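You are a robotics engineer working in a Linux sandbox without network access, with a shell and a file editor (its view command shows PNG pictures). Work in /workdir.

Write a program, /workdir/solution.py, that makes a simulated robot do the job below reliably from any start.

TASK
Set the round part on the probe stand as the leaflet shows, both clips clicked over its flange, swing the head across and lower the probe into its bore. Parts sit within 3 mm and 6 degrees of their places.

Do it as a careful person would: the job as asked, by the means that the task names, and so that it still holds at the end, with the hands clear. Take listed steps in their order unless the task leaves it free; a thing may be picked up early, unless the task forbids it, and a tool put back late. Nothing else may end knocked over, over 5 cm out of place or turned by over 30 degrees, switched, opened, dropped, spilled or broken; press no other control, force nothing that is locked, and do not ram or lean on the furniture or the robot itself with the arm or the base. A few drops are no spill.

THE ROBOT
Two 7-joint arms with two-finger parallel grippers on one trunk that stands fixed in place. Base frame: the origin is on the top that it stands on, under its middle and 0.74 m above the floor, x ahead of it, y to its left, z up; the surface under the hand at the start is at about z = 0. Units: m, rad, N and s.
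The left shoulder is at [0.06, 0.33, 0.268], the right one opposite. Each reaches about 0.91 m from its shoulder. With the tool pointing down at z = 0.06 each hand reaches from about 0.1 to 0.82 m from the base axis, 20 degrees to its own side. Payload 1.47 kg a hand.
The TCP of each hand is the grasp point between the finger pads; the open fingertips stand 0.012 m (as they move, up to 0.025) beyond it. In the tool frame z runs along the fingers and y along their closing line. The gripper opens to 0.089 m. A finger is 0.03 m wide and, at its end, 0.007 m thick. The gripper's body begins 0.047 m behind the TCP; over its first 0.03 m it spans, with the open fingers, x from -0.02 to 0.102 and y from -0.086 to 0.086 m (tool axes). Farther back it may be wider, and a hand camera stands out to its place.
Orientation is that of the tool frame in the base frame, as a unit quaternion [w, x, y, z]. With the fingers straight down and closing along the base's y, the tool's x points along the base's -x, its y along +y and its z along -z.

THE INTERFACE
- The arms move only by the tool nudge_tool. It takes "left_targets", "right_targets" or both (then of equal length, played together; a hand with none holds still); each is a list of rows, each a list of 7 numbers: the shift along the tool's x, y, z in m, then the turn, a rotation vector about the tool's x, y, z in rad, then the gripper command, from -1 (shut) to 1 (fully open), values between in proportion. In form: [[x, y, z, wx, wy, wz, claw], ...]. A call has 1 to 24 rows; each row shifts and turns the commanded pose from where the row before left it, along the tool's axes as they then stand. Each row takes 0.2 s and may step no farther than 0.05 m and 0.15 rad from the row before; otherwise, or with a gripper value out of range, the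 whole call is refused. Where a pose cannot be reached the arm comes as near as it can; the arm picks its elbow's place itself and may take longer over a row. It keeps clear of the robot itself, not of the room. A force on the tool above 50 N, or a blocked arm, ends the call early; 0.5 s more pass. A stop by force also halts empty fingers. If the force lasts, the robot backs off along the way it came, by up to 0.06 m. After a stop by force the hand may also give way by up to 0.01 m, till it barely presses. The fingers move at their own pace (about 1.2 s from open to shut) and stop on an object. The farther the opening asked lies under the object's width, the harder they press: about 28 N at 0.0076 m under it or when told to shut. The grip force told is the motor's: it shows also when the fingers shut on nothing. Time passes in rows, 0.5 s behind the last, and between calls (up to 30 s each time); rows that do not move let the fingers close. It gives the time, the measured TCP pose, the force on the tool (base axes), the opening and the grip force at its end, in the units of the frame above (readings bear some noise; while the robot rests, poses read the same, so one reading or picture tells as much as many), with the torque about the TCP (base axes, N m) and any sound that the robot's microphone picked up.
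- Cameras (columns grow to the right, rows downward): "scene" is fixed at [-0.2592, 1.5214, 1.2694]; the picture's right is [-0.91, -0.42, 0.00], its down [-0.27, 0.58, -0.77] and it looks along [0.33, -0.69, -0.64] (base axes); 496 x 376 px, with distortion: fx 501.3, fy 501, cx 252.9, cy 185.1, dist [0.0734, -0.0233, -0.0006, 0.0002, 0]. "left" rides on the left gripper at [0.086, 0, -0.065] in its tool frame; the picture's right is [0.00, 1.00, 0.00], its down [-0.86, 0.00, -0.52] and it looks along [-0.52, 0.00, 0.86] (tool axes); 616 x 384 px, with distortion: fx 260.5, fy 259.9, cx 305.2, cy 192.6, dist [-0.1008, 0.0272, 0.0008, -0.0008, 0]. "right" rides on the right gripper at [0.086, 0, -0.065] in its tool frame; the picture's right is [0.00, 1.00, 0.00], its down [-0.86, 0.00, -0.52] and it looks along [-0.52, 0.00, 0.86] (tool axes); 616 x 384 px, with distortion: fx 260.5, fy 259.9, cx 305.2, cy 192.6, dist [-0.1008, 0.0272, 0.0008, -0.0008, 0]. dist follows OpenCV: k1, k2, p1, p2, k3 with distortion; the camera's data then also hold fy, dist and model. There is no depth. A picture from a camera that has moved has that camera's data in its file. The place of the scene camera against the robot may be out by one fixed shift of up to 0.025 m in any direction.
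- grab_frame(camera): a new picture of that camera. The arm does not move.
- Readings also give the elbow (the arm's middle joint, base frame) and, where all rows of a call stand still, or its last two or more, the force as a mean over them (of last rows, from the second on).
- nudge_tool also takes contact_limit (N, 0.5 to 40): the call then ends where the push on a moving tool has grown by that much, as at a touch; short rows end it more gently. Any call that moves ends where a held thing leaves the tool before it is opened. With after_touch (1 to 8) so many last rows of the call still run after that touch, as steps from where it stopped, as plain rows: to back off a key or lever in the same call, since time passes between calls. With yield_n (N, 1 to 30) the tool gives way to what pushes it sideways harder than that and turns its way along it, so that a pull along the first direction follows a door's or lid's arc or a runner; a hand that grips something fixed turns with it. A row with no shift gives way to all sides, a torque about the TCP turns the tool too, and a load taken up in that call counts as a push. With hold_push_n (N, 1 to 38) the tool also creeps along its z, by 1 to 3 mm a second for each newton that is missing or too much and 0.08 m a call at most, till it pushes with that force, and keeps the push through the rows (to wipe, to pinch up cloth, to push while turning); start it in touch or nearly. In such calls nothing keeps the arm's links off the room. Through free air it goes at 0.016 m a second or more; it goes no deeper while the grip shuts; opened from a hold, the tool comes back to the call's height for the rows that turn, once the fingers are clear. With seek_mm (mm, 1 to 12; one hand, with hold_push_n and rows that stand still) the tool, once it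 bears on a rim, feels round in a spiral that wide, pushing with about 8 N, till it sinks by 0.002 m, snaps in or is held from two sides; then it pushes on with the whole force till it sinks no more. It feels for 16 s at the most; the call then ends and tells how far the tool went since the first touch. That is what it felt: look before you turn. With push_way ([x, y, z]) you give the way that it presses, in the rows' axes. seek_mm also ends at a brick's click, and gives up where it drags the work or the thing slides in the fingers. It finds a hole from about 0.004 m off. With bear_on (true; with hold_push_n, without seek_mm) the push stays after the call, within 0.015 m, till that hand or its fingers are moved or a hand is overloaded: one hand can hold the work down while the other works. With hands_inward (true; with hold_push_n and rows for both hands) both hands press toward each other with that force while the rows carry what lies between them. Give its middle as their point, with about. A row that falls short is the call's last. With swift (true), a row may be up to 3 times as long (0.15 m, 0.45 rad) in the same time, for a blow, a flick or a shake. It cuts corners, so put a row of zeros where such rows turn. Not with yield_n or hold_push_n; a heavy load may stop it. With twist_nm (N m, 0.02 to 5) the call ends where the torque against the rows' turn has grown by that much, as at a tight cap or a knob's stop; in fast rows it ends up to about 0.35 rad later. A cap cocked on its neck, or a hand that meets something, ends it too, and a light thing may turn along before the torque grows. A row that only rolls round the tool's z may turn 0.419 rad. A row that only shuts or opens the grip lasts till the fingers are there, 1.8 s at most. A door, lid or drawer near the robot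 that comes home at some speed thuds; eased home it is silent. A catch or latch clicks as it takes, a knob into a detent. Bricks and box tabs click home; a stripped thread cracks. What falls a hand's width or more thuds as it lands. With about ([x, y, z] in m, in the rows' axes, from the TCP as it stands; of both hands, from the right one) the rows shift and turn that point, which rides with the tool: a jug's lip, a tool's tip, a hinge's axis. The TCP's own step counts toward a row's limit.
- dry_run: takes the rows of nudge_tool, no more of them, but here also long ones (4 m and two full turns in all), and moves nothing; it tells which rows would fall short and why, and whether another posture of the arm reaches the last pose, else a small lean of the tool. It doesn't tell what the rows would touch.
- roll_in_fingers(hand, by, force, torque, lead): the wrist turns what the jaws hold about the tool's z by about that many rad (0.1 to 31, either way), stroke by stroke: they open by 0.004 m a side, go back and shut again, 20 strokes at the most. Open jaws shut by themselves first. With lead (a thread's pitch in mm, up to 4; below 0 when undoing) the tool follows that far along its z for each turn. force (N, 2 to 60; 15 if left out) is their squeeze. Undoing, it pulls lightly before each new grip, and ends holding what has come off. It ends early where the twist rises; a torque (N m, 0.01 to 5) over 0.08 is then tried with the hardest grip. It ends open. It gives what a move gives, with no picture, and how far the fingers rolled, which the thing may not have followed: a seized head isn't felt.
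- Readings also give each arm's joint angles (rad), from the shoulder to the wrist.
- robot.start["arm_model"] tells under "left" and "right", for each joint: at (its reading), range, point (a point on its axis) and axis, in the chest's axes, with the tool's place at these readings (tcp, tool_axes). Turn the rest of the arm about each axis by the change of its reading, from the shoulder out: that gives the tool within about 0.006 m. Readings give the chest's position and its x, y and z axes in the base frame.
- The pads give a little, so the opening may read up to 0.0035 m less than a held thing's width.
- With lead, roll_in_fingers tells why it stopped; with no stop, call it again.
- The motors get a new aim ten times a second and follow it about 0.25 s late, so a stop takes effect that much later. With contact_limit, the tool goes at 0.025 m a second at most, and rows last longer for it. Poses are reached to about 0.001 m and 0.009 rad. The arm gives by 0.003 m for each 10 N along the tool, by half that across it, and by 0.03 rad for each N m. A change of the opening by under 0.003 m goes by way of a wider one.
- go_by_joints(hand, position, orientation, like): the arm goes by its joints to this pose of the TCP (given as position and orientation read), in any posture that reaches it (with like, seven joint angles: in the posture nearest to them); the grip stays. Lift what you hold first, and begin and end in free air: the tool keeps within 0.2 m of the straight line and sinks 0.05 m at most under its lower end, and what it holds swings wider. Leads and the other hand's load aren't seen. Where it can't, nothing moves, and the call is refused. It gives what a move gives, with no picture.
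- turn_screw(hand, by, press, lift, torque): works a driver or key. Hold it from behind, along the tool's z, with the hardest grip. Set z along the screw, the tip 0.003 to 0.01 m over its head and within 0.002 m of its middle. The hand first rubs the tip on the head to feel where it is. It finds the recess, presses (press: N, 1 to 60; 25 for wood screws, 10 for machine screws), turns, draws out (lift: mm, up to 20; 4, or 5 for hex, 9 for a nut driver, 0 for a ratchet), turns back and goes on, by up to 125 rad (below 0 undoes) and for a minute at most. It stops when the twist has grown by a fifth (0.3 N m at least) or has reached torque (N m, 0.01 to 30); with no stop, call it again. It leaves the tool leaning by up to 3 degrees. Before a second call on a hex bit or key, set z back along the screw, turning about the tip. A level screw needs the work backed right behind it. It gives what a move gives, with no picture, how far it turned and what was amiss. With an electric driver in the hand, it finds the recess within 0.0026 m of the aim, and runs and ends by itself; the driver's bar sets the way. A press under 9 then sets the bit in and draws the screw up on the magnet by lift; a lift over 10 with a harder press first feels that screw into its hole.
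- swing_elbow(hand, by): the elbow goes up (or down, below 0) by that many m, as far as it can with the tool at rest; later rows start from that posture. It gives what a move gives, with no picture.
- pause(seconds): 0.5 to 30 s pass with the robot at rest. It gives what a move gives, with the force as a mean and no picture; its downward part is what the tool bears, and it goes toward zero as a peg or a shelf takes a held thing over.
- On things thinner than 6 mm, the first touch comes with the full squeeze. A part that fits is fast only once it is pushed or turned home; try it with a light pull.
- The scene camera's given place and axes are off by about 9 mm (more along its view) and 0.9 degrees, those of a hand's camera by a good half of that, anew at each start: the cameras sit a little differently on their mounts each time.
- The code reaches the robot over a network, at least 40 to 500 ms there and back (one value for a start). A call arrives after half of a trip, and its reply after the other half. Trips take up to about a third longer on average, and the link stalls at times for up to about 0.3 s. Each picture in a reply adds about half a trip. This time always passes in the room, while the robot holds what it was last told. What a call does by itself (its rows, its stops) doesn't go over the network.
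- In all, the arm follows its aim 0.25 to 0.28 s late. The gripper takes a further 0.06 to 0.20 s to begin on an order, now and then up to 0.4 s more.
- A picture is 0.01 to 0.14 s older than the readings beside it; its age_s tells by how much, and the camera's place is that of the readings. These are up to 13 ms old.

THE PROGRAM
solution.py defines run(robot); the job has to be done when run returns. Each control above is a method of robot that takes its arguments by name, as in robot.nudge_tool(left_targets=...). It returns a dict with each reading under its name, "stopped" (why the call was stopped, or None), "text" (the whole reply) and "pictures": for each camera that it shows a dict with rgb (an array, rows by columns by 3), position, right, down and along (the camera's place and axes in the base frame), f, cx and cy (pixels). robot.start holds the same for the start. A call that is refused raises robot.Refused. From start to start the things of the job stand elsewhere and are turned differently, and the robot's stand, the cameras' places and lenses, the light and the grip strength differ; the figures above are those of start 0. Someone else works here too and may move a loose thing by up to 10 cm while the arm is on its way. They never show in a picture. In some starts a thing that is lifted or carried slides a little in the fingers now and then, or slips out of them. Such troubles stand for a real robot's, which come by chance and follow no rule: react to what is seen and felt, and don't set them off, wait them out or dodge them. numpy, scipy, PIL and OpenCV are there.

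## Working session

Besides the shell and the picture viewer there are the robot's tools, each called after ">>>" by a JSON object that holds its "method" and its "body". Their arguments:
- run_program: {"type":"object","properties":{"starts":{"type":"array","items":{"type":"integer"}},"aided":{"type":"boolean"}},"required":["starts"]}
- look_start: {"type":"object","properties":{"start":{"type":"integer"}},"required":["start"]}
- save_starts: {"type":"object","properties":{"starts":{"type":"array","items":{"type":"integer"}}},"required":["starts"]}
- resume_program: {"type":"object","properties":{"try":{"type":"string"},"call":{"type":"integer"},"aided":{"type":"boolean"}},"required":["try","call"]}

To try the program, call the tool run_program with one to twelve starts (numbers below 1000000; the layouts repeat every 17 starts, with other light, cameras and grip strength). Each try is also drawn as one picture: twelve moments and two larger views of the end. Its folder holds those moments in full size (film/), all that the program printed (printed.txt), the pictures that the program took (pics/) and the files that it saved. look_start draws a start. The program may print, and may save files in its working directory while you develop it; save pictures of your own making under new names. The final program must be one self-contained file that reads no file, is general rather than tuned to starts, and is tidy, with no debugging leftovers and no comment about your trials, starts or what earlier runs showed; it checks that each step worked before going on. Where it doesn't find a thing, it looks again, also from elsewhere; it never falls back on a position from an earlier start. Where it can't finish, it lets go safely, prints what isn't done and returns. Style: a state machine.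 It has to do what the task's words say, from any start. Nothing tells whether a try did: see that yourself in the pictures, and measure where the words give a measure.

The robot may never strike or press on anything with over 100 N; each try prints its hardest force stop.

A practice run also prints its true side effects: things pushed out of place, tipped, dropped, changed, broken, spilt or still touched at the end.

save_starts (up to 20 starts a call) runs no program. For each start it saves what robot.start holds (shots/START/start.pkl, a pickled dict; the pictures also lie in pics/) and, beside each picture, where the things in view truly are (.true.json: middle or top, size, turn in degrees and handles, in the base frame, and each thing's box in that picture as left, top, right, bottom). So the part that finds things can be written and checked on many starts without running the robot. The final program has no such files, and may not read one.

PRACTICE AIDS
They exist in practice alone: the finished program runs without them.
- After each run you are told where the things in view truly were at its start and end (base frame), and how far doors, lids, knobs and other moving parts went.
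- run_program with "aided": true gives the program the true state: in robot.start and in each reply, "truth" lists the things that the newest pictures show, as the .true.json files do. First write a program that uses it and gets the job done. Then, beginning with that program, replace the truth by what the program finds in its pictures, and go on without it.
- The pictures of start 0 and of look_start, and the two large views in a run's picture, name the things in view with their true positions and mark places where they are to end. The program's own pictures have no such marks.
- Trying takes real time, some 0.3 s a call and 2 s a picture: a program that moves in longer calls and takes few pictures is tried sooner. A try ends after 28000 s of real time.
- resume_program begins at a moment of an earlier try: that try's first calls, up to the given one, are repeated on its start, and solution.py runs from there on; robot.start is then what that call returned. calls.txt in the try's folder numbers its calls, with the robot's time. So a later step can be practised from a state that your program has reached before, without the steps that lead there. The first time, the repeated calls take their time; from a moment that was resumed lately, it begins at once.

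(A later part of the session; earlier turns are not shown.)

```bash
cd /workdir && cat src/e_motion.py
```

```text
# ---------------------------------------------------------------- moving

class Arm:
    """One arm as the interface offers it."""

    def __init__(self, robot, side):
        self.robot, self.side, self.reply = robot, side, robot.start
        self.kinematics = Kinematics(robot.start["arm_model"][side], robot.start["chest position"])
        self.aim, self.opening, self.sounds = self.pose, FULL_GAP, []

    def reading(self, name):
        return np.array(self.reply[f"{self.side}_{name}"])

    @property
    def pose(self):
        pose = shift(self.reading("position"))
        pose[:3, :3] = Rotation.from_quat(np.roll(self.reading("orientation"), -1)).as_matrix()
        return pose

    @property
    def joints(self):
        return self.reading("joint angles")

    @property
    def gap(self):
        return float(self.reading("finger_gap"))

    def jump(self, joints):
        """Go to a posture by the joints; tells whether the controller took the move."""
        pose = self.kinematics.frames(joints)[0, 6]
        try:
            self.reply = self.robot.go_by_joints(
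                hand=self.side, position=pose[:3, 3].tolist(), like=joints.tolist(),
                orientation=np.roll(Rotation.from_matrix(pose[:3, :3]).as_quat(), 1).tolist())
        except self.robot.Refused:
            return False
        self.aim = pose
        if self.reply["stopped"]:
            self.aim = self.pose
            raise Setback(f"the arm stopped on its way ({self.reply['stopped']})")
        return True

    def nudge(self, steps, **options):
        """Play up to 24 rows; tells whether they ran to their end."""
        claw = min(2 * self.opening / FULL_GAP - 1, 1.0)
        rows = [[*map(float, step), float(claw)] for step in steps]
        self.reply = self.robot.nudge_tool(**{f"{self.side}_targets": rows}, **options)
        self.sounds += re.findall(r"\b(snap|pop|click)\b", "".join(re.findall("heard:.*", self.reply["text"])))
        for step in steps:
            self.aim = self.aim @ motion(step)
        ended_early = self.reply["stopped"] or "out of reach" in self.reply["text"]
        if ended_early or options.keys() - {"contact_limit"}:
            self.aim = self.pose
        return not ended_early

    def follow(self, poses, **options):
        """Go through some poses, one a row; tells whether the last was reached."""
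        steps = list(map(difference, [self.aim, *poses], poses))
        return all(self.nudge(steps[k:k + 24], **options) for k in range(0, len(steps), 24))

    def slide(self, pose, pace=0.015, **options):
        """Go straight to a pose by at most pace a row, slowing down toward it; tells whether it was reached."""
        whole = difference(self.aim, pose)
        count = int(2 * max(length(whole[:3]) / pace, length(whole[3:]) / min(6 * pace, 0.14))) + 2
        return self.follow(self.aim @ motion(whole * (1 - np.linspace(1, 0, count + 1)[1:, None] ** 2)), **options)

    def press(self, force, **options):
        """Push straight down until the force is there."""
        self.nudge(np.zeros((8, 6)), hold_push_n=force, push_way=(-self.aim[2, :3]).tolist(), **options)

    def grip(self, opening):
        if opening != self.opening:
            self.opening = opening
            self.nudge(np.zeros((1, 6)))


class Pilot:
    """Takes the arm through the known world without touching anything."""

    def __init__(self, arm, world):
        self.arm, self.kinematics, self.world = arm, arm.kinematics, world
        self.random = np.random.default_rng(0)

    def link_rooms(self, frames, hand):
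        """The links' room in the world, and the robot's room to itself (2 x N)."""
        centres, radii = self.kinematics.link_spheres(frames)
        centres, radii = centres[:, self.kinematics.owner > 1], radii[self.kinematics.owner > 1]
        return (np.minimum(self.world.room_round(centres, radii), (centres[..., 2] - radii).min(1)),
                self.kinematics.self_room(frames, hand))

    def rooms(self, joints, hand):
        """The hand's room among the things and over the table, and the links' two rooms (N x 4)."""
        frames = self.kinematics.frames(joints)
        return np.stack([self.world.clearance(frames[:, 6], hand), lowest(frames[:, 6], hand),
                         *self.link_rooms(frames, hand)], 1)

    def is_natural(self, joints):
        """Postures with the elbow up and not far back: only these does the controller take as they are given."""
        return ((np.abs(joints[:, 2]) < 1.7) & (joints[:, 1] > -0.9) & (joints[:, 1] < 1.2)
                & (self.kinematics.slack(joints) > 0.04))

    def postures(self, pose, hand):
        """The postures that reach a pose with the links clear, and how awkward each is."""
        joints = self.kinematics.postures(pose)
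        joints = joints[self.is_natural(joints)]
        if len(joints) == 0:
            return joints, np.zeros(0)
        frames = self.kinematics.frames(joints)
        in_world, own = self.link_rooms(frames, hand)
        room = np.minimum(in_world - 0.012, 5 * own)
        cost = (2 * (0.565 - frames[:, 2, 2, 3]) + 0.004 / (np.clip(room, 0, 0.04) + 0.004) + 1.5 * ramp(own, 0.025, 0)
                + 0.08 / np.minimum(self.kinematics.slack(joints), 0.5) + 0.1 * joints[:, 2] ** 2
                + 0.04 / (np.minimum(np.abs(joints[:, 5]), 0.5) + 0.02) + 0.6 * ramp(np.abs(joints[:, 4]), 1.2, 2.2) - 0.3)
        return joints[room > 0], cost[room > 0]

    def posture(self, poses, hand):
        """The best posture at the first pose from which the arm can slide through the others: (cost, joints) or None.

        A posture near the present one is preferred, the more so with a load.
        """
        onward = totals = None
        for pose in poses[::-1]:
            joints, costs = self.postures(pose, hand)
            if len(joints) == 0:
                return None
            costs = costs / len(poses)
            if onward is not None:
                change = np.abs(joints[:, None] - onward).max(2)
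                costs += (totals + np.where(change < 0.6, change / len(poses), np.inf)).min(1)
            onward, totals = joints, costs
        totals += (0.02 if self.arm.opening else 0.08) * np.square(onward - self.arm.joints).sum(1)
        return (totals.min(), onward[totals.argmin()]) if np.isfinite(totals.min()) else None

    def take_leg(self, stop):
        """Go to a posture by the joints or, as such moves keep a wider berth from the pedestal, by short rows."""
        change = np.abs(self.arm.joints - stop).max()
        poses = self.kinematics.frames(np.linspace(self.arm.joints, stop, 25))[:, 6]
        tool = poses[:, :3, 3]
        strays = length(tool - np.linspace(tool[0], tool[-1], 25)).max() > 0.14
        if not strays and tool[:, 2].min() > min(tool[0, 2], tool[-1, 2]) - 0.03 and self.arm.jump(stop):
            return True
        if change > 0.5:
            return False
        if not self.arm.follow(poses[2::2], contact_limit=10):
            raise NoWay("the arm is held up on its route")
        return True

    def travel(self, goal, hand):
        """Go to a posture leg by leg, each checked again from where the arm truly is."""
        route = Route(self, goal, hand)
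        for _ in range(48):
            stop = route.stops[0]
            if not self.take_leg(stop):
                route.stops.insert(0, (self.arm.joints + stop) / 2)
                continue
            route.stops.pop(0)
            if not route.stops:
                return
            if np.abs(self.arm.joints - stop).max() > 0.04 and not route.goes_on_from(self.arm.joints):
                route = Route(self, goal, hand)
        raise NoWay("the arm does not keep to its route")


class Route:
    """Stops from the arm's posture to a goal: a tree of clear legs grows from each end until the two meet.

    The four kinds of room (see Pilot.rooms) each have a berth.  Near an end that is tighter, less will do.
    """

    BERTHS, WIDENING = np.array([0.016, 0.047, 0.028, 0.003]), np.array([0.08, 0.25, 0.08, 0.02])
    LEVERS, STEP = np.array([0.6, 0.6, 0.5, 0.5, 0.3, 0.3, 0.15]), 0.012

    def __init__(self, pilot, goal, hand):
        self.pilot, self.hand, self.ends = pilot, hand, np.array([pilot.arm.joints, goal])
        self.least, self.haste = pilot.rooms(self.ends, hand) - MM, 1.0
        self.nodes, self.parents, self.sides = self.ends, np.array([-1, -1]), np.array([0, 1])
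        path = self.ends if self.are_open(self.ends[:1], self.ends[1:])[0] else self.search()
        self.stops = list(self.shortened(self.shortened(path[::-1])[::-1])[1:])

    def span(self, starts, ends):
        return length((starts - ends) * self.LEVERS)

    def is_clear(self, joints, tolerance):
        away = self.haste * self.span(joints[:, None], self.ends)[..., None]
        need = np.maximum(self.least + self.WIDENING * away, np.minimum(self.least + 0.4 * away, 0)).min(1)
        return (self.pilot.rooms(joints, self.hand) > np.minimum(need, self.BERTHS) - tolerance).all(1)

    def advance(self, starts, targets, tolerance=0.0):
        """How far each straight leg stays clear."""
        reached, going = starts.copy(), np.arange(len(starts))
        while len(going):
            here, there = reached[going, None], targets[going, None]
            shares = np.minimum(np.arange(1, 9) * self.STEP / (self.span(here, there) + 1e-9), 1)
            joints = here + shares[..., None] * (there - here)
            count = self.is_clear(joints.reshape(-1, 7), tolerance).reshape(-1, 8).cumprod(1).sum(1)
            reached[going[count > 0]] = joints[count > 0, count[count > 0] - 1]
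            going = going[(count == 8) & (shares[:, -1] < 1)]
        return reached

    def are_open(self, starts, targets, tolerance=0.0):
        return self.span(self.advance(starts, targets, tolerance), targets) < 1e-6

    def goes_on_from(self, joints):
        return self.are_open(joints[None], self.stops[0][None], 3 * MM)[0]

    def ways_out(self, joints):
        """Postures like this one with the tool drawn back, upward or both."""
        pose, found = self.pilot.kinematics.frames(joints)[0, 6], [joints]
        for back, up in ((0.05, 0), (0.1, 0), (0, 0.06), (0.06, 0.06), (0, 0.15), (0.1, 0.12), (0, 0.28), (0.1, 0.22)):
            options = self.pilot.kinematics.postures(shift(0, 0, up) @ pose @ shift(0, 0, -back))
            if len(options) and pose[2, 3] + up < 0.45:
                found.append(options[np.square(options - joints).sum(1).argmin()])
        return np.array(found)

    def samples(self, side, spread):
        """Postures round one tree, some of them toward the other."""
        random, own, other = self.pilot.random, self.nodes[self.sides == side], self.nodes[self.sides != side]
        along = random.uniform(-1, 0.7, (80, 1)).clip(0)
        joints = random.choice(own, 80) * (1 - along) + random.choice(other, 80) * along
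        joints += random.normal(size=joints.shape) * random.uniform(0.1, 1, along.shape) * spread
        return joints[self.pilot.kinematics.frames(joints)[:, 6, 2, 3] < 0.55]

    def grow(self, side, targets):
        """Extend one tree toward the targets; gives the node that comes nearest to each."""
        own = np.flatnonzero(self.sides == side)
        nearest = own[self.span(targets[:, None], self.nodes[own]).argmin(1)]
        reached = self.advance(self.nodes[nearest], targets)
        moved = self.span(reached, self.nodes[nearest]) > 0
        self.parents = np.concatenate([self.parents, nearest[moved]])
        self.sides = np.concatenate([self.sides, np.full(moved.sum(), side)])
        nearest[moved] = len(self.nodes) + np.arange(moved.sum())
        self.nodes = np.vstack([self.nodes, reached[moved]])
        return nearest

    def branch(self, node):
        """The postures from a node's root to it."""
        return [] if node < 0 else self.branch(self.parents[node]) + [self.nodes[node]]

    def search(self):
        for k in range(160):
            side, self.haste = k % 2, np.interp(k, (40, 100), (1, 0.25))
            targets = self.ways_out(self.ends[side]) if k < 2 else self.samples(side, min(0.2 + 0.03 * k, 0.9))
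            tips = self.grow(side, targets[self.pilot.is_natural(targets)][:24])
            paths = [np.array(self.branch(a)[:-1] + self.branch(b)[::-1])
                     for a, b in zip(tips, self.grow(1 - side, self.nodes[tips]))
                     if self.span(self.nodes[a], self.nodes[b]) < 1e-6]
            if paths:
                return min(paths, key=lambda path: self.span(path[:-1], path[1:]).sum())[::1 - 2 * side]
        raise NoWay("no clear way for the arm")

    def shortened(self, path):
        """The path with each leg led as far along it as is clear."""
        points = np.vstack([np.linspace(a, b, 4)[:-1] for a, b in zip(path, path[1:])] + [path[-1:]])
        kept = [0]
        while kept[-1] < len(points) - 1:
            later = points[kept[-1] + 1:]
            is_open = self.are_open(np.tile(points[kept[-1]], (len(later), 1)), later)
            kept.append(kept[-1] + 1 + np.flatnonzero(is_open).max(initial=0))
        return points[kept]
```

```bash
cd /workdir && cat src/f_vision.py src/g_lookout.py
```

```text
# ---------------------------------------------------------------- seeing

class Camera:
    """A hand camera: its lens, how it truly sits on its mount, and how the table looks to it."""

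    def __init__(self, data):
        self.focal, self.centre = np.array([data["f"], data["fy"]]), np.array([data["cx"], data["cy"]])
        self.distortion = np.array(data["dist"])
        self.size = np.array(data["rgb"].shape[1::-1])
        self.correction = np.eye(4)
        self.gains, self.table_green = np.ones(3), 0.055
        coarse = np.indices(self.size // 4).T * 4 + 1.5
        flat = cv2.undistortPoints(((coarse - self.centre) / self.focal).reshape(-1, 1, 2), np.eye(3), self.distortion)
        rays = np.dstack([flat.reshape(coarse.shape), np.ones(coarse.shape[:2])])
        self.rays = rays / length(rays)[..., None]

    def project(self, points):
        """Pixels of points in the camera's own axes."""
        depth = np.maximum(points[..., 2], 1e-3)
        x, y = (points[..., 0] / depth).clip(-3, 3), (points[..., 1] / depth).clip(-3, 3)
        k1, k2, p1, p2, k3 = self.distortion
        square = x * x + y * y
        scale = np.where(points[..., 2] > 1e-3, 1 + square * (k1 + square * (k2 + square * k3)), 1e3)
        bent = [x * scale + 2 * p1 * x * y + p2 * (square + 2 * x * x),
                y * scale + 2 * p2 * x * y + p1 * (square + 2 * y * y)]
        return np.stack(bent, -1) * self.focal + self.centre

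    def learn_table(self, pictures):
        """Take the greenest of the common colours for the table, and balance the colours on it."""
        rgb = np.vstack([cv2.GaussianBlur(p.rgb, (0, 0), 1.5)[::3, ::3].reshape(-1, 3) for p in pictures])
        red, green, blue = np.log(rgb[(rgb.min(1) > 40) & (rgb.max(1) < 245)]).T
        tint = np.stack([green - (red + blue) / 2, red - blue], 1)
        counts, greens, warmths = np.histogram2d(*tint.T, (np.arange(-0.2, 0.3, 0.004), np.arange(-0.6, 0.6, 0.008)))
        counts = ndimage.gaussian_filter(counts, 2)
        peaks = np.argwhere((counts == ndimage.maximum_filter(counts, 7)) & (counts > 0.25 * counts.max()))
        peak = np.array([greens[peaks[-1, 0]], warmths[peaks[-1, 1]]])
        greenness, warmth = np.median(tint[(np.abs(tint - peak) < (0.02, 0.05)).all(1)], 0)
        self.gains = np.exp([-warmth / 2, -greenness, warmth / 2]).astype(np.float32)
        self.table_green = float(np.clip(greenness - np.median(tint[tint[:, 0] < greenness - 0.03, 0]), 0.04, 0.08))


class Picture:
    """A picture with the camera's place; what the robot's own spheres cover counts as unseen."""

    def __init__(self, camera, data, blockers):
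        self.camera, self.rgb = camera, data["rgb"].astype(np.float32)
        self.stated = shift(data["position"])
        self.stated[:3, :3] = Rotation.from_matrix(np.stack([data["right"], data["down"], data["along"]], 1)).as_matrix()
        centres = apply(inverse(self.pose), blockers[:, :3])
        tangents = np.sqrt(np.maximum(np.square(centres).sum(1) - np.square(blockers[:, 3] + 2 * MM), 1e-6))
        self.open = ~(camera.rays @ centres.T > tangents).any(2)
        self.open[[0, -1]] = self.open[:, [0, -1]] = False

    @property
    def pose(self):
        return self.stated @ self.camera.correction

    @property
    def eye(self):
        return self.pose[:3, 3]

    def project(self, points):
        return self.camera.project(apply(inverse(self.pose), points))

    def shows(self, pixels):
        column, row = np.moveaxis((pixels.clip(0, self.camera.size - 1) / 4).astype(int), -1, 0)
        return self.open[row, column]

    @cached_property
    def channels(self):
        """Brightness (1 on the table), greenness (0 on grey things, 1 on the table), warmth and redness."""
        rgb = cv2.GaussianBlur(self.rgb, (0, 0), 0.6) * self.camera.gains
        red, green, blue = np.moveaxis(rgb, -1, 0)
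        bright = (red + green + blue) / 3 + 3
        greenness = cv2.GaussianBlur(green - (red + blue) / 2, (0, 0), 1.0) / self.camera.table_green + bright
        is_table = (np.abs(greenness / bright - 1) < 0.4) & (np.abs(red - blue) < 0.06 * bright) & (bright > 50)
        level = np.percentile(bright[is_table], 60) if is_table.mean() > 0.02 else np.float32(125)
        return bright / level, greenness / level, ((red + green) / 2 - blue) / level, (red - green) / level

    @cached_property
    def colours(self):
        """For each colour, how surely each pixel shows it (0 to 1)."""
        bright, green, warm, red = self.channels
        green, warm, red = green / bright, warm / (bright + 0.1), red / (bright + 0.1)
        plain = ramp(np.abs(warm), 0.3, 0.15)
        dark_line = ramp(bright / cv2.morphologyEx(bright, cv2.MORPH_CLOSE, np.ones((7, 7))), 0.88, 0.74)
        table = (ramp(green, 0.3, 0.7) * ramp(np.abs(warm), 0.2, 0.1) * ramp(bright, 0.3, 0.45) * ramp(bright, 1.6, 1.4)
                 * (1 - dark_line))
        grey = plain * ramp(green, 0.8, 0.4)
        dark, pale = ramp(bright, 0.95, 0.65) * (1 - table) * plain, grey * ramp(bright, 0.6, 1.0)
        maps = {"table": table, "other": 1 - table, "dark": dark, "light": ramp(bright, 0.4, 0.8),
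                "pale": pale, "dull": 1 - pale, "slate": grey * ramp(warm, 0.02, -0.03) * ramp(bright, 0.4, 0.6),
                "glass": ramp(green, 0.4, 1.2) * plain,
                "pit": ramp(bright / cv2.medianBlur(cv2.blur(bright, (15, 15)), 3), 0.95, 0.6),
                "brass": ramp(warm, 0.12, 0.5) * ramp(red - 0.7 * warm, 0.12, 0),
                "red": ramp(red, 0.12, 0.55) * ramp(red - warm, -0.1, 0.1)}
        shown = np.kron(self.open, np.ones((4, 4), bool))
        return {name: np.where(shown, image, 0.3).astype(np.float16) for name, image in maps.items()}

    def colour_at(self, colour, points):
        pixels = (self.project(points) + 0.5).clip(0, self.camera.size - 1).astype(int)
        return self.colours[colour][pixels[..., 1], pixels[..., 0]].astype(np.float32)

    @cached_property
    def contrasts(self):
        """For each colour, an image that drops at the edge of a patch of that colour."""
        bright, green, warm, red = self.channels
        return {"brass": warm, "red": red, "steel": -0.4 * green, "pale": bright - 0.3 * green,
                "light": bright, "dark": -bright}

    def outline(self, kind, pose):
        """Points along the thing's silhouette and marks: colour, points in its frame, pixels, outward normals, size."""
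        pieces = [piece for piece in kind.shape.pieces if piece.colour]
        marks = [m for m in kind.marks if apply(inverse(pose), self.eye)[2] > m.heights[0]]
        hulls = []
        for piece in pieces + marks:
            pixels = self.project(apply(pose, piece.vertices))
            order = cv2.convexHull(pixels.astype(np.float32), returnPoints=False).ravel()
            sides = np.roll(pixels[order], -1, 0) - pixels[order]
            hulls.append((piece, order, pixels[order], sides[:, ::-1] * [1, -1] / (length(sides)[:, None] + 1e-9)))
        for index, (piece, order, corners, normals) in enumerate(hulls):
            run = np.concatenate([[0], np.cumsum(length(np.roll(corners, -1, 0) - corners))])
            if not 8 < run[-1] < 3000:
                continue
            where = np.interp(np.linspace(0, run[-1], int(np.clip(run[-1] / 2.5, 12, 70)), endpoint=False),
                              run, np.arange(len(run)))
            side, part = where.astype(int), (where % 1)[:, None]
            points = piece.vertices[order[side]] * (1 - part) + piece.vertices[np.roll(order, -1)[side]] * part
            pixels = self.project(apply(pose, points))
            keep = self.shows(pixels)
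            for other, _, other_corners, other_normals in hulls[:len(pieces) * (index < len(pieces))]:
                if other is not piece:
                    beyond = (pixels + 1.5 * normals[side])[:, None] - other_corners
                    keep &= (beyond * other_normals).sum(-1).max(1) > 0.5
            if keep.any():
                yield piece.colour, points[keep], pixels[keep], normals[side][keep], run[-1] / np.pi

    def edges(self, kind, pose, reach):
        """Outline points, their normals, the pixels where edges show within reach, and whether one does."""
        offsets = np.arange(-reach - 1.25, reach + 1.3, 0.5)
        found = [(np.zeros((0, 3)), np.zeros((0, 2)), np.zeros((0, 2)), np.zeros(0, bool))]
        for colour, points, pixels, normals, size in self.outline(kind, pose):
            if reach > 3 and size < 2 * reach:
                continue
            across = (pixels[:, None] + offsets[:, None] * normals[:, None]).astype(np.float32)
            profile = cv2.remap(self.contrasts[colour], across, None, cv2.INTER_CUBIC)
            drop, at = profile[:, :-3] - profile[:, 3:], offsets[:-3] + 0.75
            best = (drop / (1 + 0.5 * (at / reach) ** 2))[:, 1:-1].argmax(1) + 1
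            before, top, after = (drop[np.arange(len(drop)), best + k] for k in (-1, 0, 1))
            bend = np.minimum(before + after - 2 * top, -1e-6)
            offset = at[best] + 0.25 * ((before - after) / bend).clip(-2, 2)
            found.append((points, normals, pixels + offset[:, None] * normals, (top > 0.045) & (np.abs(offset) < reach)))
        return [np.concatenate(column) for column in zip(*found)]

    def support(self, kind, pose, within=1.0):
        """The share of the thing's outline along which the picture shows an edge."""
        points, normals, seen, shown = self.edges(kind, pose, 2.5)
        off = ((self.project(apply(pose, points)) - seen) * normals).sum(1)
        return (shown / (1 + (off / within) ** 4)).sum() / max(len(points), 25)


def likeness(samples, poses, pictures):
    """How well the colours fit (0 to 1), for each picture and pose."""
    return np.array([np.mean([picture.colour_at(colour, apply(poses, points)).mean(-1)
                              for colour, points in samples.items()], 0) for picture in pictures])


def agreed_likeness(samples, poses, pictures):
    """The likeness mainly in the three pictures that fit best, as the others may have something in the way.

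    Bare table seen where the thing's main colour should be counts against it in any picture.
    """
    scores = likeness(samples, poses, pictures)
    bare = likeness({"table": next(iter(samples.values()))}, poses, pictures)
    return 0.8 * np.sort(scores, 0)[-3:].mean(0) + 0.2 * scores.mean(0) - 0.4 * bare.max(0)


def looseness(kind):
    """How far a first guess of a pose may be off, along and about each of the thing's axes."""
    leans = bool(kind.waists)
    return np.array([1, 1, 1, leans, leans, not kind.is_round]) * np.repeat([4 * MM, 8 * DEG], 3)


def fit(kind, pose, pictures, reaches=(3, 2, 1.5), play=None, calibrate=False, tethered=False):
    """Move a pose until its outline lies on the pictures' edges; the camera's mount may be fitted along.

    Each of the six rows of play is one way, and how far, the pose may be off.  A tethered fit stays near the given
    pose, and lets all edges be a little out alike: shading does that, and one picture would take it for distance.
    """
    camera = pictures[0].camera
    play = block_diag(np.diag(looseness(kind)) if play is None else play,
                      np.diag(np.repeat([4 * MM, 0.5 * DEG], 3) * calibrate))
    about, trials = shift(0, 0, kind.anchor), np.vstack([np.zeros(12), play * 0.01])
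    gone, tether, swell = np.zeros(13), 10 * tethered, 0.7 * tethered
    for reach in reaches:
        rows = []
        for picture in pictures:
            points, normals, seen, shown = picture.edges(kind, pose, reach)
            views = inverse(picture.pose @ motion(trials[:, 6:])) @ pose @ about @ motion(trials[:, :6]) @ inverse(about)
            rows.append(((camera.project(apply(views, points[shown])) - seen[shown]) * normals[shown]).sum(-1))
        off = np.hstack(rows)
        slopes = np.vstack([(off[1:] - off[0]) / 0.01, np.full(off.shape[1], swell)])
        off, step = off[0] + swell * gone[12], np.zeros(13)
        for scale in reach * np.array([1, 0.7, 0.5, 0.35, 0.3, 0.3]):
            weighted = slopes / (1 + ((off + step @ slopes) / scale) ** 2)
            step = -np.linalg.solve(weighted @ slopes.T + (2 + tether) * np.eye(13), weighted @ off + tether * gone)
        gone += step
        pose = pose @ about @ motion(step[:12] @ play[:, :6]) @ inverse(about)
        camera.correction = camera.correction @ motion(step[:12] @ play[:, 6:])
    return pose


def calibrated(pose, near, far):
    """The stand's pose on the table, fitted together with the camera's mount."""
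    pose, play = shift(0, 0, -pose[2, 3]) @ pose, np.diag(looseness(STAND) * [1, 1, 0, 0, 0, 1])
    pose = fit(STAND, pose, near, (14, 8), play, calibrate=True)
    views = near + [picture for picture in far if likeness(STAND.samples, pose[None], [picture]) > 0.6]
    return fit(STAND, pose, views, (5, 3, 2, 1.5, 1.5), play, calibrate=True)


def settled(kind, pose, pictures):
    """A pose that is about on the table is set right onto it, squarely if it is nearly so, and fitted there."""
    axis = pose[:3, 2] * (UP if pose[2, 2] > np.cos(8 * DEG) else 1 - UP if kind.is_round and abs(pose[2, 2]) < 0.15 else 1)
    middle = apply(pose, kind.shape.middle)
    square = shift(middle) @ motion([0, 0, 0, *np.cross(pose[:3, 2], axis / length(axis))]) @ shift(-middle) @ pose
    gap = apply(square, kind.shape.vertices)[:, 2].min()
    if abs(gap) > 4 * MM:
        return pose
    x, y, z = square[:3, :3]
    play = block_diag(np.array([x, y, 0 * z]) * 3 * MM, np.array([0 * x, 0 * y, z]) * 4 * DEG)
    return fit(kind, shift(0, 0, -gap) @ square, pictures, (2, 1.5), play)


def rated(kind, pose, pictures):
    """The thing that fits the pictures near a pose; its quality tells how well it does."""
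    scores = likeness(kind.samples, pose[None], pictures)[:, 0]
    views = [pictures[k] for k in np.argsort(-scores)[:4] if scores[k] > max(0.55, 0.75 * scores.max())]
    if len(views) < 2:
        return Thing(kind, pose, 0.0)
    pose = fit(kind, pose, views)
    support = np.sort([view.support(kind, pose) for view in views])[-3:].mean()
    return Thing(kind, settled(kind, pose, views), support * agreed_likeness(kind.samples, pose[None], pictures)[0])


def is_gone(thing, pictures):
    """Whether a picture shows bare table where the thing should be."""
    return likeness({"table": next(iter(thing.kind.samples.values()))}, thing.pose[None], pictures).max() > 0.8


def likely_spots(kind, pictures, centre, radius):
    """Places within a circle where the pictures hint at a thing of this kind, the likeliest first."""
    pace = np.clip(kind.shape.reach / 12, 3 * MM, 9 * MM)
    span = np.arange(-radius, radius, pace)
    heights = np.arange(0.007, 0.08, 0.005) if kind.anchor else [0.0]
    spots = np.stack(np.meshgrid(centre[0] + span, centre[1] + span, heights), -1).reshape(-1, 3)
    spots = spots[length(spots[:, :2] - centre[:2]) < radius]
    if kind.anchor:
        middle = {colour: points[:1] for colour, points in kind.hint.items()}
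        spots = spots[np.sort(likeness(middle, shift(spots), pictures), 0)[-2:].mean(0) > 0.4]
    scores = agreed_likeness(kind.hint, shift(spots), pictures)
    spots = spots[np.argsort(-scores)[:(scores > 0.35).sum()]]
    while len(spots):
        yield spots[0]
        spots = spots[length(spots - spots[0]) > 0.6 * kind.shape.reach]


def guesses(kind, spot, pictures, random):
    """A few different poses near a spot whose colours fit well."""
    count = 4000 if kind.anchor else 40 if kind.is_round else 6000
    poses = shift(spot + random.normal(size=(count, 3)) * 0.09 * kind.shape.reach * [1, 1, kind.anchor > 0])
    if kind.anchor:
        poses[:, :3, :3] = Rotation.random(count, random).as_matrix()
    else:
        poses = poses @ turn(2, random.uniform(-np.pi, np.pi, count))
    about = shift(0, 0, kind.anchor)
    corners = kind.shape.vertices[::4]

    def merit(anchored):
        own = anchored.reshape(-1, 4, 4) @ inverse(about)
        sunk = ramp(apply(own, corners)[..., 2].min(1), -2 * MM, -12 * MM)
        return (agreed_likeness(kind.samples, own, pictures) - sunk).reshape(anchored.shape[:-2])

    poses = poses[np.argsort(-merit(poses))]
    directions = np.round(1.5 * poses[:, :3, 2 if kind.anchor else 0])
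    poses = poses[np.unique(directions, axis=0, return_index=True)[1]]
    play = looseness(kind) * (np.array([0.6, 0.6, 0.6, 2, 2, 2]) if kind.anchor else np.array([1, 1, 0, 0, 0, 1]))
    for scale in np.geomspace(1, 0.15, 10):
        steps = random.normal(size=(len(poses), 30, 6)) * play * scale * (np.arange(30) > 0)[:, None]
        tried = poses[:, None] @ motion(steps)
        merits = merit(tried)
        best = np.argsort(-merits.max(1))[:max(int(0.75 * len(poses)), 10)]
        poses = tried[best, merits[best].argmax(1)]
    if kind.anchor and kind.is_round:
        poses = np.stack([poses, poses @ turn(0, np.pi) @ shift(0, 0, 5 * MM)], 1).reshape(-1, 4, 4)
    axes, chosen = slice(2, 3) if kind.is_round else slice(0, 3), []
    for pose in poses:
        if all(np.abs(pose[:3, axes] - other[:3, axes]).max() > 0.5 for other in chosen):
            chosen.append(pose)
    return [pose @ inverse(about) for pose in chosen[:4]]


def find(kind, pictures, centre, radius, most=1):
    """Up to so many things of a kind within a circle, the one that fits the pictures best first."""
    random = np.random.default_rng(0)
    spots = itertools.islice(likely_spots(kind, pictures, centre, radius), 2 * most + 3)
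    found = [rated(kind, pose, pictures) for spot in spots for pose in guesses(kind, spot, pictures, random)]
    things = []
    for thing in sorted(found, key=lambda t: -t.quality):
        if thing.quality > 0.25 and not any(thing.overlaps(other) for other in things):
            things.append(thing)
    return things[:most]


def find_head(column, pictures):
    """The head as it stands on the column: swung by some angle and let down by some way."""
    poses = (column @ turn(2, np.arange(-4, 97, 2) * DEG)[:, None] @ shift(np.arange(0, -56, -5)[:, None] * MM * UP))
    poses = poses.reshape(-1, 4, 4)
    play = np.diag([0, 0, 6 * MM, 0, 0, 3 * DEG])
    pose = fit(HEAD, poses[likeness(HEAD.samples, poses, pictures).mean(0).argmax()], pictures, (10, 6, 3, 2), play)
    return Thing(HEAD, pose, np.mean([picture.support(HEAD, pose, within=2.5) for picture in pictures]))


class Lookout:
    """Brings the hand camera to places from which it sees what is asked for."""

    MOUNT = np.array([0.086, 0.0, -0.065])
    SQUINT = 21 * DEG       # between the fingers' direction and the line of sight to the open part of a picture

    def __init__(self, robot, pilot):
        self.robot, self.pilot, self.arm, self.world = robot, pilot, pilot.arm, pilot.world
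        self.camera = Camera(robot.start["pictures"][self.arm.side])

    def snap(self):
        data = self.robot.grab_frame(camera=self.arm.side)["pictures"][self.arm.side]
        fingers = finger_spheres(self.arm.gap) if self.arm.opening else finger_spheres(self.arm.gap + 6 * MM, fine=True)
        centres, radii = self.arm.kinematics.link_spheres(self.arm.kinematics.frames(self.arm.joints))
        blockers = np.column_stack([np.vstack([apply(self.arm.pose, fingers[:, :3]), centres[0]]),
                                    np.concatenate([fingers[:, 3], radii])])
        return Picture(self.camera, data, blockers)

    def look(self, points, distance, lean=30 * DEG, earlier=(), without=(), yaw=None):
        """A picture of some points, leaning by about so much, from another side than the earlier pictures."""
        target, hand = np.mean(points, 0), hand_spheres(FULL_GAP)
        if self.arm.opening != FULL_GAP:
            hand = np.vstack([hand, finger_spheres(self.arm.gap)])
        yaws, leans, spans = (grid.ravel() for grid in np.meshgrid(
            np.arange(24) * 15 * DEG, np.array([-55, -42, -30, -15, 0, 15, 30]) * DEG, [1, 1.3]))
        poses = (shift(target) @ turn(2, yaws) @ turn(1, np.pi + leans) @ shift(-distance * spans[:, None] * UP)
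                 @ turn(1, self.SQUINT) @ shift(-self.MOUNT))
        eyes = apply(poses, self.MOUNT)
        lines = points[:, None] + (eyes[:, None, None] - points[:, None]) * np.geomspace(0.03, 1, 24)[:, None]
        hidden = (self.world.altered(without).distance(lines) < 0).any(-1).mean(-1)
        costs = 6 * hidden + (np.abs(np.abs(leans) - lean) / (20 * DEG)) ** 2 + 2 * (spans - 1)
        if yaw is not None:
            costs += np.abs(wrap(yaws - yaw))
        for picture in earlier:
            former = (picture.eye - target) / length(picture.eye - target)
            costs += 3 * ramp(np.arccos(((eyes - target) @ former / length(eyes - target)).clip(-1, 1)), 50 * DEG, 0)
        room = np.minimum(self.world.clearance(poses, hand), lowest(poses, hand) - 0.035)
        costs = np.where(room > 0.014, costs + 0.01 / np.maximum(room, 0.01), np.inf)
        options = []
        for k in np.argsort(costs)[:min(np.isfinite(costs).sum(), 80)]:
            posture = self.pilot.posture([poses[k]], hand)
            if posture:
                options.append((costs[k] + posture[0] + 0.25 * np.abs(posture[1] - self.arm.joints).max(), posture[1]))
            if len(options) == 10:
                break
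        for _, joints in sorted(options, key=lambda option: option[0])[:4]:
            with contextlib.suppress(NoWay):
                self.pilot.travel(joints, hand_spheres(self.arm.gap))
                self.arm.grip(FULL_GAP)
                return self.snap()
        raise NoWay("no place to look from")

    def look_round(self, points, count=3, distance=0.16, without=(), earlier=()):
        pictures = []
        for _ in range(count):
            pictures.append(self.look(points, distance, earlier=[*earlier, *pictures], without=without))
        return pictures
```

```bash
cd /workdir && cat src/h_grasp.py src/i_fitter.py
```

```text
# ---------------------------------------------------------------- choosing grips

SPINS = np.arange(24) * 15 * DEG
SLANTS = np.array([0, 30, -30, 55, -55, 78, -78]) * DEG


@dataclass
class Holds:
    """Tool poses in a thing's frame that pinch it (spins x holds), with each hold's tilt and how unsure it is."""
    kind: Kind
    width: float
    poses: np.ndarray
    tilts: np.ndarray
    costs: np.ndarray

    @property
    def wings(self):
        """The pieces that stand out beyond what is pinched."""
        return [piece for piece in self.kind.shape.pieces if length(piece.vertices[:, :2]).max() > self.width / 2 + MM]


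def pinches(kind, waist, frames, steepest):
    """The holds on a waist in each of some frames, with the tool tilted by up to so many degrees from its axis."""
    tilts, across, along = (grid.ravel() for grid in np.meshgrid(
        np.arange(-steepest, min(steepest + 1, 180), 10) * DEG, np.arange(-24, 25, 3) * MM,
        np.arange(-12, 20, 1.5) * MM, indexing="ij"))
    width, (low, high) = 2 * waist.radii[0], waist.heights
    tip = fingertip(width)
    poses = shift(0, 0, (low + high) / 2) @ turn(1, np.pi + tilts) @ shift(np.stack([across, 0 * across, along - tip], 1))
    line = apply(inverse(poses), np.linspace(low + MM, high - MM, 30)[:, None] * UP)
    inside = np.minimum(PAD_HALF_WIDTH - np.abs(line[..., 0]), tip - line[..., 2])
    bite = np.sqrt(ramp(inside, 0.5 * MM, 5 * MM)).mean(1) * (high - low - 2 * MM)
    keep = bite > 3 * MM
    costs = (7 * MM / bite[keep]) ** 2 + (4.5 * MM / bite[keep]) ** 6 + 0.3 * (across[keep] / PAD_HALF_WIDTH) ** 2
    return Holds(kind, width, frames[:, None] @ poses[keep], tilts[keep], costs)


def holds_round(thing, waist, steepest):
    """The holds all round a waist; on a lying thing most of them close about level."""
    nearly_level = np.array([-10, -5, 5, 10, 170, 175, 185, 190]) * DEG
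    spins = SPINS if thing.is_upright else np.concatenate([SPINS, nearly_level]) + heading(thing.pose[2, :2])
    return pinches(thing.kind, waist, turn(2, spins), steepest)


def all_holds(thing):
    """The holds that will do to carry a thing as it stands or lies, be it by its two ends."""
    if thing.is_upright:
        return [holds_round(thing, thing.kind.waists[0], 90)]
    half = thing.kind.shape.middle[2]
    ends = shift(0, 0, half) @ turn(0, np.array([-1, 1]) * np.pi / 2)
    return [*(holds_round(thing, waist, 180) for waist in thing.kind.waists),
            pinches(thing.kind, Round((-4, 4), half / MM), ends, 180)]


@dataclass
class Access:
    """One way for the hand to come to a thing or to its seat."""
    grip: np.ndarray        # the tool's pose there
    lift: np.ndarray        # the straight way from there into free air
    joints: np.ndarray      # the posture at the end of that way
    hold: np.ndarray        # the tool's pose in the thing's frame
    width: float
    opening: float


class Accesses:
    """All the ways to have the fingers on a thing at one pose, with a cost for each spin and hold.

    The fingertips are checked for all of them at once, the hand and the arm only for those that come into question.
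    A thing that may drop into its seat is held higher by as much as keeps the fingertips off the rim.
    """

    DOUBT = 0.15            # the cost of each check that is still to be made

    def __init__(self, pilot, world, holds, pose, play, slants=SLANTS, depth=0.0, drop=0.0):
        self.pilot, self.holds, self.slants, self.opening = pilot, holds, slants, holds.width + 2 * play
        self.others, self.outline = world, apply(pose, holds.kind.shape.vertices[::2])
        self.world = world.altered(added=[Thing(Kind("wings", Shape(*holds.wings)), pose)] if holds.wings else [])
        self.opened, self.shut = finger_spheres(self.opening, fine=True), finger_spheres(holds.width, fine=True)
        self.hand = hand_spheres(self.opening)
        self.grips, self.lifts = pose @ holds.poses, np.zeros(holds.poses.shape[:2] + (3,))
        self.checks = np.zeros(holds.poses.shape[:2], int)
        tips, open_tips = (part[(part[:, 3] < 2 * MM) & (np.abs(part[:, 0]) > 0.013)] for part in (self.shut, self.opened))
        raised = np.clip(pose[2, 3] + depth + 3 * MM - lowest(self.grips, tips), 0, drop)
        self.grips[..., 2, 3] += raised
        above_table = np.minimum(2 * (lowest(self.grips, np.vstack([tips, open_tips])) - 0.4 * MM),
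                                 lowest(self.grips, HAND_BODY) - 5 * MM)
        self.room = self.room_left(self.grips, np.minimum(above_table, 0.012), ((tips, MM),))
        lean = np.arccos(-self.grips[..., 2, 2].clip(-1, 1))
        self.costs = 0.3 * (lean / (45 * DEG)) ** 2 + 100 * raised + self.tightness(self.room) + 3 * self.DOUBT
        for snag in world.snags:
            off = np.abs(self.grips - snag)
            self.costs += 1.5 * ramp(off[..., :3, :3].max((-1, -2)), 0.7, 0) * (length(off[..., :3, 3]) < 0.04)

    @staticmethod
    def tightness(room):
        return np.where(room > 0, 1.2 * MM / (np.abs(room) + 0.4 * MM), np.inf)

    def room_left(self, grips, room, parts):
        """What is left of the room once some more parts of the hand, each with its berth, have been checked."""
        room = room.copy()
        for part, berth in parts:
            left = room > 0
            if left.any():
                room[left] = np.minimum(room[left], self.world.clearance(grips[left], part) - berth)
        return room

    def can_leave(self, lift):
        """Whether the thing itself comes no nearer to its neighbours on this way; out of a hole it leads straight up."""
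        room = self.others.distance(self.outline + np.linspace(0, 1, 7)[:, None, None] * lift, 0.01).min(1)
        return room.min() > min(room[0] - MM, 4 * MM) and (room[0] > -4 * MM or lift[2] > 0.99 * length(lift))

    def body_costs(self, group):
        """What it costs in addition to have room for the gripper's body."""
        grips, before = self.grips[group], self.room[group]
        room = np.where(self.pilot.kinematics.hand_room(grips, self.hand) > MM, before, 0)
        self.room[group] = self.room_left(grips, room, ((HAND_BODY, 4 * MM),))
        return self.tightness(self.room[group]) - self.tightness(before)

    def way_costs(self, group):
        """What it costs in addition to have room for the fingers and a way out, in the plane between the pads."""
        grips = self.grips[group]
        room = self.room_left(grips, self.room[group], ((self.opened, MM), (self.shut, MM)))
        lifts, best = np.zeros((len(grips), 3)), np.full(len(grips), np.inf)
        level = np.cross(UP, grips[0, :3, 1])
        level /= length(level) + 1e-9
        for slant in self.slants:
            lift = np.cos(slant) * np.cross(grips[0, :3, 1], level) + np.sin(slant) * level
            lift, extra = lift * (0.045 + 0.02 * abs(np.sin(slant))), 0.3 * slant ** 2
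            left = np.where(self.tightness(room) + extra < best, room, 0)
            if not (left > 0).any() or lift[2] < 0.01 or not self.can_leave(lift):
                continue
            left[self.pilot.kinematics.hand_room(shift(lift) @ grips, self.hand) < MM] = 0
            for share, berth in ((1, 7 * MM), (0.7, 4 * MM), (0.4, 4 * MM), (0.2, 4 * MM)):
                left = self.room_left(shift(share * lift) @ grips, left, ((HAND_BODY, berth), (self.opened, MM)))
            costs = self.tightness(left) + extra
            lifts[costs < best], best = lift, np.minimum(costs, best)
        self.lifts[group] = lifts
        return best - self.tightness(self.room[group])

    def checked(self, spin, hold):
        """The access, if all has been checked for it; otherwise one more check is made, for it and its like."""
        grip, lift, done = self.grips[spin, hold], self.lifts[spin, hold], self.checks[spin, hold]
        alike = (self.holds.tilts == self.holds.tilts[hold]) & np.isfinite(self.costs[spin]) & (self.checks[spin] == done)
        if done == 0:
            costs = self.body_costs((spin, alike))
        elif done == 1:
            alike &= length(self.grips[spin, :, :3, 3] - grip[:3, 3]) < 8 * MM
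            costs = self.way_costs((spin, alike))
        else:
            posture = self.pilot.posture([shift(lift) @ grip, grip], self.hand)
            if posture and done > 2:
                return Access(grip, lift, posture[1], self.holds.poses[spin, hold], self.holds.width, self.opening)
            costs = max(posture[0] - 0.5, 0) if posture else np.inf
        self.costs[spin, alike] += costs - self.DOUBT
        self.checks[spin, alike] += 1
        return None

    def best(self):
        """The cheapest access, if there is any."""
        while np.isfinite(self.costs.min()):
            access = self.checked(*np.unravel_index(self.costs.argmin(), self.costs.shape))
            if access:
                return access
        return None


def accesses_to(seat, pilot, world, holds):
    """A thing goes straight down into a hole; onto the table it may come at a slant."""
    return Accesses(pilot, world, holds, seat.pose, 3 * MM, SLANTS[:1] if seat.depth else SLANTS, seat.depth, seat.drop)


@dataclass
class Transfer:
    cost: float
    pick: Access
    put: Access
    goal: Seat


def best_transfer(picks, puts, goal, limit):
    """The cheapest pair of accesses with one hold; None if there is none under the limit."""
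    while True:
        totals = picks.costs + (puts.costs.min(0) if goal.any_spin else puts.costs) + picks.holds.costs
        spin, hold = np.unravel_index(totals.argmin(), totals.shape)
        if not totals[spin, hold] < limit:
            return None
        pick = picks.checked(spin, hold)
        put = pick and puts.checked(puts.costs[:, hold].argmin() if goal.any_spin else spin, hold)
        if put:
            return Transfer(totals[spin, hold], pick, replace(put, hold=pick.hold), goal)


class Planner:
    """Chooses the next move of a thing: to its seat, upright into the holder, or to a better place on the table."""

    LIMIT, FAIR, HOLDER_TOLL, TABLE_TOLL = 16.0, 5.0, 0.7, 1.0

    def __init__(self, pilot, thing, seat, play):
        self.pilot, self.world, self.thing, self.play = pilot, pilot.world.altered([thing]), thing, play
        self.holds = holds_round(thing, thing.kind.waists[0], 90)
        goals = [(0.0, seat)]
        if thing.kind.anchor and not thing.is_upright:
            goals += [(self.HOLDER_TOLL, hole) for holder in self.world.things if holder.kind is HOLDER
                      for hole in holes_of(holder, thing.kind) if not any(map(hole.is_taken_by, self.world.things))]
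        self.goals = [(toll, goal, accesses_to(goal, pilot, self.world, self.holds)) for toll, goal in goals]

    def picks(self, holds, pose):
        return Accesses(self.pilot, self.world, holds, pose, self.play)

    def best(self):
        direct = self.onward(self.thing.pose, self.LIMIT)
        if direct and direct.cost < self.FAIR:
            return direct
        return self.detour(direct.cost - self.TABLE_TOLL) or direct if direct else self.detour()

    def onward(self, pose, limit):
        """The best transfer from a pose into a hole."""
        picks, best = self.picks(self.holds, pose), None
        for toll, goal, puts in self.goals:
            transfer = best_transfer(picks, puts, goal, limit - toll)
            if transfer:
                limit = transfer.cost = transfer.cost + toll
                best = transfer
        return best

    def open_spots(self):
        """A few open places on the table that the arm reaches with ease."""
        spots = self.world.clutter.ground[::2, ::2].reshape(-1, 3)
        low, high = (self.world.distance(spots + z * UP, 0.16) for z in (0.015, 0.16))
        reach = length(spots - self.pilot.kinematics.base[:3, 3])
        costs = (3 * ramp(low, 0.08, 0.04) + 2 * ramp(high, 0.16, 0.06) + 3 * ramp(reach, 0.3, 0.16)
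                 + 3 * ramp(reach, 0.42, 0.56) + 2 * length(spots - self.thing.middle))
        costs[low < self.thing.kind.shape.reach + 0.008] = np.inf
        for _ in range(3):
            if np.isfinite(costs.min()):
                yield spots[costs.argmin()]
                costs[length(spots - spots[costs.argmin()]) < 0.08] = np.inf

    def resting_places(self):
        """Seats on the table with the thing lying as it does now, its top end more or less toward the arm."""
        thing = self.thing
        centred = shift(-thing.middle * [1, 1, 0]) @ thing.pose
        for spot in self.open_spots():
            if thing.is_upright and thing.kind.is_round:
                yield Seat("the table", thing.kind, shift(spot) @ centred)
                continue
            toward_arm = heading(self.pilot.kinematics.base[:3, 3] - spot) - heading(thing.pose[:3, 2])
            for aside in np.array([0, 45, -45, 90, -90]) * DEG:
                yield Seat("the table", thing.kind, shift(spot) @ turn(2, toward_arm + aside) @ centred, any_spin=False)

    def detour(self, limit=1.5 * LIMIT):
        """The best transfer to a place on the table from which there is a good way on."""
        picks = [self.picks(holds, self.thing.pose) for holds in all_holds(self.thing)]
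        picks, best = [accesses for accesses in picks if accesses.best()], None
        for goal in self.resting_places() if picks else ():
            onward = self.onward(goal.pose, min(limit - 1.5, self.LIMIT))
            for accesses in picks if onward else ():
                puts = accesses_to(goal, self.pilot, self.world, accesses.holds)
                transfer = best_transfer(accesses, puts, goal, limit - onward.cost)
                if transfer:
                    best, limit = transfer, transfer.cost + onward.cost
            if best and limit < best.cost + self.FAIR:
                break
        return best


def knob_access(pilot, head, way):
    """A grip on the head's knob from above with which the hand can follow the head through some poses."""
    width, lift, options = 2 * KNOB.radii[0], 0.045 * UP, []
    hand, world = hand_spheres(width + 0.024), pilot.world.altered([head])
    for spin in SPINS:
        hold = shift(KNOB.at + (KNOB.heights[0] + 0.011 + fingertip(width)) * UP) @ turn(2, spin) @ turn(1, np.pi)
        grips = np.array([shift(lift) @ way[0], *way, shift(lift) @ way[-1]]) @ hold
        posture = world.clearance(grips, hand).min() > 6 * MM and pilot.posture(grips, hand)
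        if posture:
            access = Access(grips[1], lift, posture[1], hold, width, width + 0.024)
            options.append((posture[0] + 0.3 * abs(np.cos(spin)), access))
    if not options:
        raise NoWay("the hand cannot get at the head's knob")
    return min(options, key=lambda option: option[0])[1]


# ---------------------------------------------------------------- handling

class Fitter:
    """Takes hold of things and puts them into seats, checking by sight, touch and sound."""

    TOUCH, PUSH, DRAG = 4.0, 8.0, 13.0      # forces: a first contact, pressing home, and the most for anything that slides

    def __init__(self, pilot, lookout):
        self.pilot, self.lookout, self.arm, self.world = pilot, lookout, pilot.arm, pilot.world
        self.thing = None       # what the fingers hold
        self.in_hand = None     # its pose in the tool's frame
        self.as_seen = None     # that pose as the hand camera makes it out
        self.access = None      # how the hand came to where it works now
        self.attempt = None     # the last access that it set out for
        self.width = 0.0

    @property
    def held_pose(self):
        return self.arm.pose @ self.in_hand

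    @property
    def has_hold(self):
        return -4 * MM < self.arm.gap - self.width < 2 * MM

    def check_hold(self):
        if not self.has_hold:
            raise Setback(f"the {self.thing.kind.name} has left the fingers")

    def loaded_hand(self):
        """The hand with what it holds, as spheres."""
        shape = self.thing.kind.shape
        return np.vstack([hand_spheres(self.arm.gap), np.insert(apply(self.in_hand, shape.core[::2]), 3, 0.4 * shape.reach, 1)])

    def take(self, thing, access):
        """Close the fingers on a thing."""
        self.attempt = access
        self.arm.grip(access.opening)
        self.pilot.travel(access.joints, hand_spheres(access.opening))
        if is_gone(thing, [self.lookout.snap()]):
            raise Setback(f"the {thing.kind.name} has been moved")
        self.access, self.width = access, access.width
        self.arm.slide(access.grip, 0.01, contact_limit=self.TOUCH)
        if length(self.arm.pose[:3, 3] - access.grip[:3, 3]) > 2.5 * MM:
            raise Setback(f"the fingers touched something on their way to the {thing.kind.name}")
        self.arm.grip(0)
        if not self.has_hold:
            raise Setback(f"the fingers did not close on the {thing.kind.name}")
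        self.thing, self.in_hand = thing, inverse(access.hold)
        self.in_hand[[0, 2], 3] += difference(self.arm.pose, access.grip)[[0, 2]]

    def withdraw(self):
        """Leave the place of the last grip the way the hand came."""
        lift, done = self.access.lift, self.arm.aim[:3, 3] - self.access.grip[:3, 3]
        if not self.arm.slide(shift(lift * max(1 - done @ lift / (lift @ lift), 0)) @ self.arm.aim, contact_limit=self.DRAG):
            raise Setback("the hand is caught, or has lost its load")
        self.access = None

    def let_go(self):
        """Open the fingers where they are and leave."""
        self.arm.grip(self.access.opening)
        self.thing = None
        self.withdraw()

    def pick(self, thing, access):
        self.take(thing, access)
        self.as_seen = self.see_load(self.in_hand)
        self.world.things.remove(thing)
        self.withdraw()
        self.check_hold()

    def see_load(self, guess):
        """The held thing's pose in the tool's frame, by the hand camera.  If it has slid, then most likely downward."""
        kind, picture, pose = self.thing.kind, self.lookout.snap(), self.arm.pose @ guess
        closing, down = guess[1, :3], -pose[2, :3]
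        down = down - (down @ closing) * closing
        play = block_diag(np.array([down * 4, np.cross(down, closing) * 1.5, closing * 0.5]) * MM,
                          np.outer([4 * DEG, 0, 0], closing))
        near, far = (fit(kind, pose, [picture], reaches, play, tethered=True)
                     for reaches in ((3, 2, 2, 1.5), (12, 8, 5, 3, 2, 1.5)))
        return inverse(self.arm.pose) @ (far if picture.support(kind, far) > picture.support(kind, near) + 0.15 else near)

    def note_slide(self):
        """Look whether the thing sits in the fingers as it did, and take note if it does not."""
        seen, core = self.see_load(self.as_seen), self.thing.kind.shape.core
        if length(apply(seen, core) - apply(self.as_seen, core)).max() > 2 * MM:
            self.in_hand, self.as_seen = seen @ inverse(self.as_seen) @ self.in_hand, seen

    def access_with_load(self, seat):
        poses = turn(2, SPINS if seat.any_spin else [0])[:, None] @ inverse(self.in_hand)
        holds = Holds(seat.kind, self.width, poses, np.zeros(1), np.zeros(1))
        access = accesses_to(seat, self.pilot, self.world, holds).best()
        return access and replace(access, hold=inverse(self.in_hand))

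    def adapted(self, seat, access):
        """The access for the thing as it now sits in the fingers; if it has tipped too far, it goes in as it is."""
        goal, foot = access.grip @ inverse(access.hold), seat.kind.shape.pieces[0].vertices.mean(0)
        grip = goal @ inverse(self.in_hand)
        if length(difference(grip, access.grip)[3:]) > 5 * DEG:
            other = self.access_with_load(seat)
            if other:
                return other
            grip = shift(apply(goal, foot) - apply(access.grip @ self.in_hand, foot)) @ access.grip
        return replace(access, grip=grip, hold=inverse(self.in_hand))

    def carry(self, seat, access):
        """Bring the held thing over its seat; gives the access that fits it there."""
        for _ in range(3):
            joints = access.joints
            self.pilot.travel(joints, self.loaded_hand())
            self.check_hold()
            self.note_slide()
            access = self.adapted(seat, access)
            if access.joints is joints:
                return access
        raise Setback(f"the {seat.kind.name} keeps sliding in the fingers")

    def put(self, seat, planned):
        """Set the held thing into a seat and let go of it."""
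        self.attempt = planned
        self.access = self.carry(seat, self.access_with_load(seat) or planned)
        grip, lift = self.access.grip, self.access.lift
        drop = (grip @ self.in_hand)[2, 3] - seat.pose[2, 3]
        self.arm.sounds.clear()
        self.arm.slide(shift(lift) @ grip, contact_limit=self.TOUCH)
        if self.arm.slide(shift(lift * (seat.depth - drop + 5 * MM) / lift[2]) @ grip, contact_limit=self.TOUCH):
            lag = (self.arm.aim - self.arm.pose)[:2, 3].clip(-MM, MM)
            self.arm.slide(shift(*lag, -2.5 * MM) @ grip, 0.004, contact_limit=self.TOUCH)
        self.check_hold()
        if seat.depth:
            self.work_in(seat, min(drop + (4 if seat.clicks else 2) * MM, seat.depth - 1.75 * MM))
        if seat.clicks:
            self.click_home()
        self.thing.pose = shift(0, 0, seat.pose[2, 3] - self.held_pose[2, 3]) @ self.held_pose
        self.world.things.append(self.thing)
        self.let_go()
        if seat.clicks and not self.has_clicked:
            raise Setback(f"{seat.name} has sprung out again")

    def work_in(self, seat, highest):
        """A thing that stands too high, on a rim, is pressed and then felt into its hole."""
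        for force, options in ((6.0, {}), (self.PUSH, {"seek_mm": 5})):
            if self.held_pose[2, 3] > seat.pose[2, 3] + highest and not self.has_clicked:
                self.arm.press(force, **options)
        self.check_hold()
        if seat.kind.anchor and self.held_pose[2, 3] > seat.pose[2, 3] + max(highest, seat.depth - 4 * MM):
            raise Setback(f"the {seat.kind.name} does not go into its hole")

    @property
    def has_clicked(self):
        return self.arm.sounds[-1:] == ["snap"]

    def click_home(self):
        """Press the clip down, harder each time, until it is heard to snap in."""
        for force in (5.0, self.PUSH, self.DRAG):
            if not self.has_clicked:
                self.arm.press(force)
        if not self.has_clicked:
            raise Setback("the clip does not click home")

    def set_down(self):
        """With nowhere to take it, lower the held thing until it rests on what is under it."""
        over = self.arm.aim
        self.arm.slide(shift(0, 0, -lowest(over, self.loaded_hand()) - 0.01) @ over, contact_limit=self.TOUCH)
        self.arm.grip(self.width + 8 * MM)
        self.thing = None
        self.arm.slide(over, contact_limit=self.DRAG)

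    def move_head(self, head, way):
        """Take the head by its knob through some poses, or as far as it goes."""
        self.take(head, knob_access(self.pilot, head, way[::4]))
        hold = inverse(head.pose) @ self.arm.pose
        self.arm.follow(way[1:] @ hold, contact_limit=self.DRAG)
        self.access = replace(self.access, grip=self.arm.pose)
        head.pose = self.arm.pose @ inverse(hold)
        self.check_hold()
        self.let_go()
```

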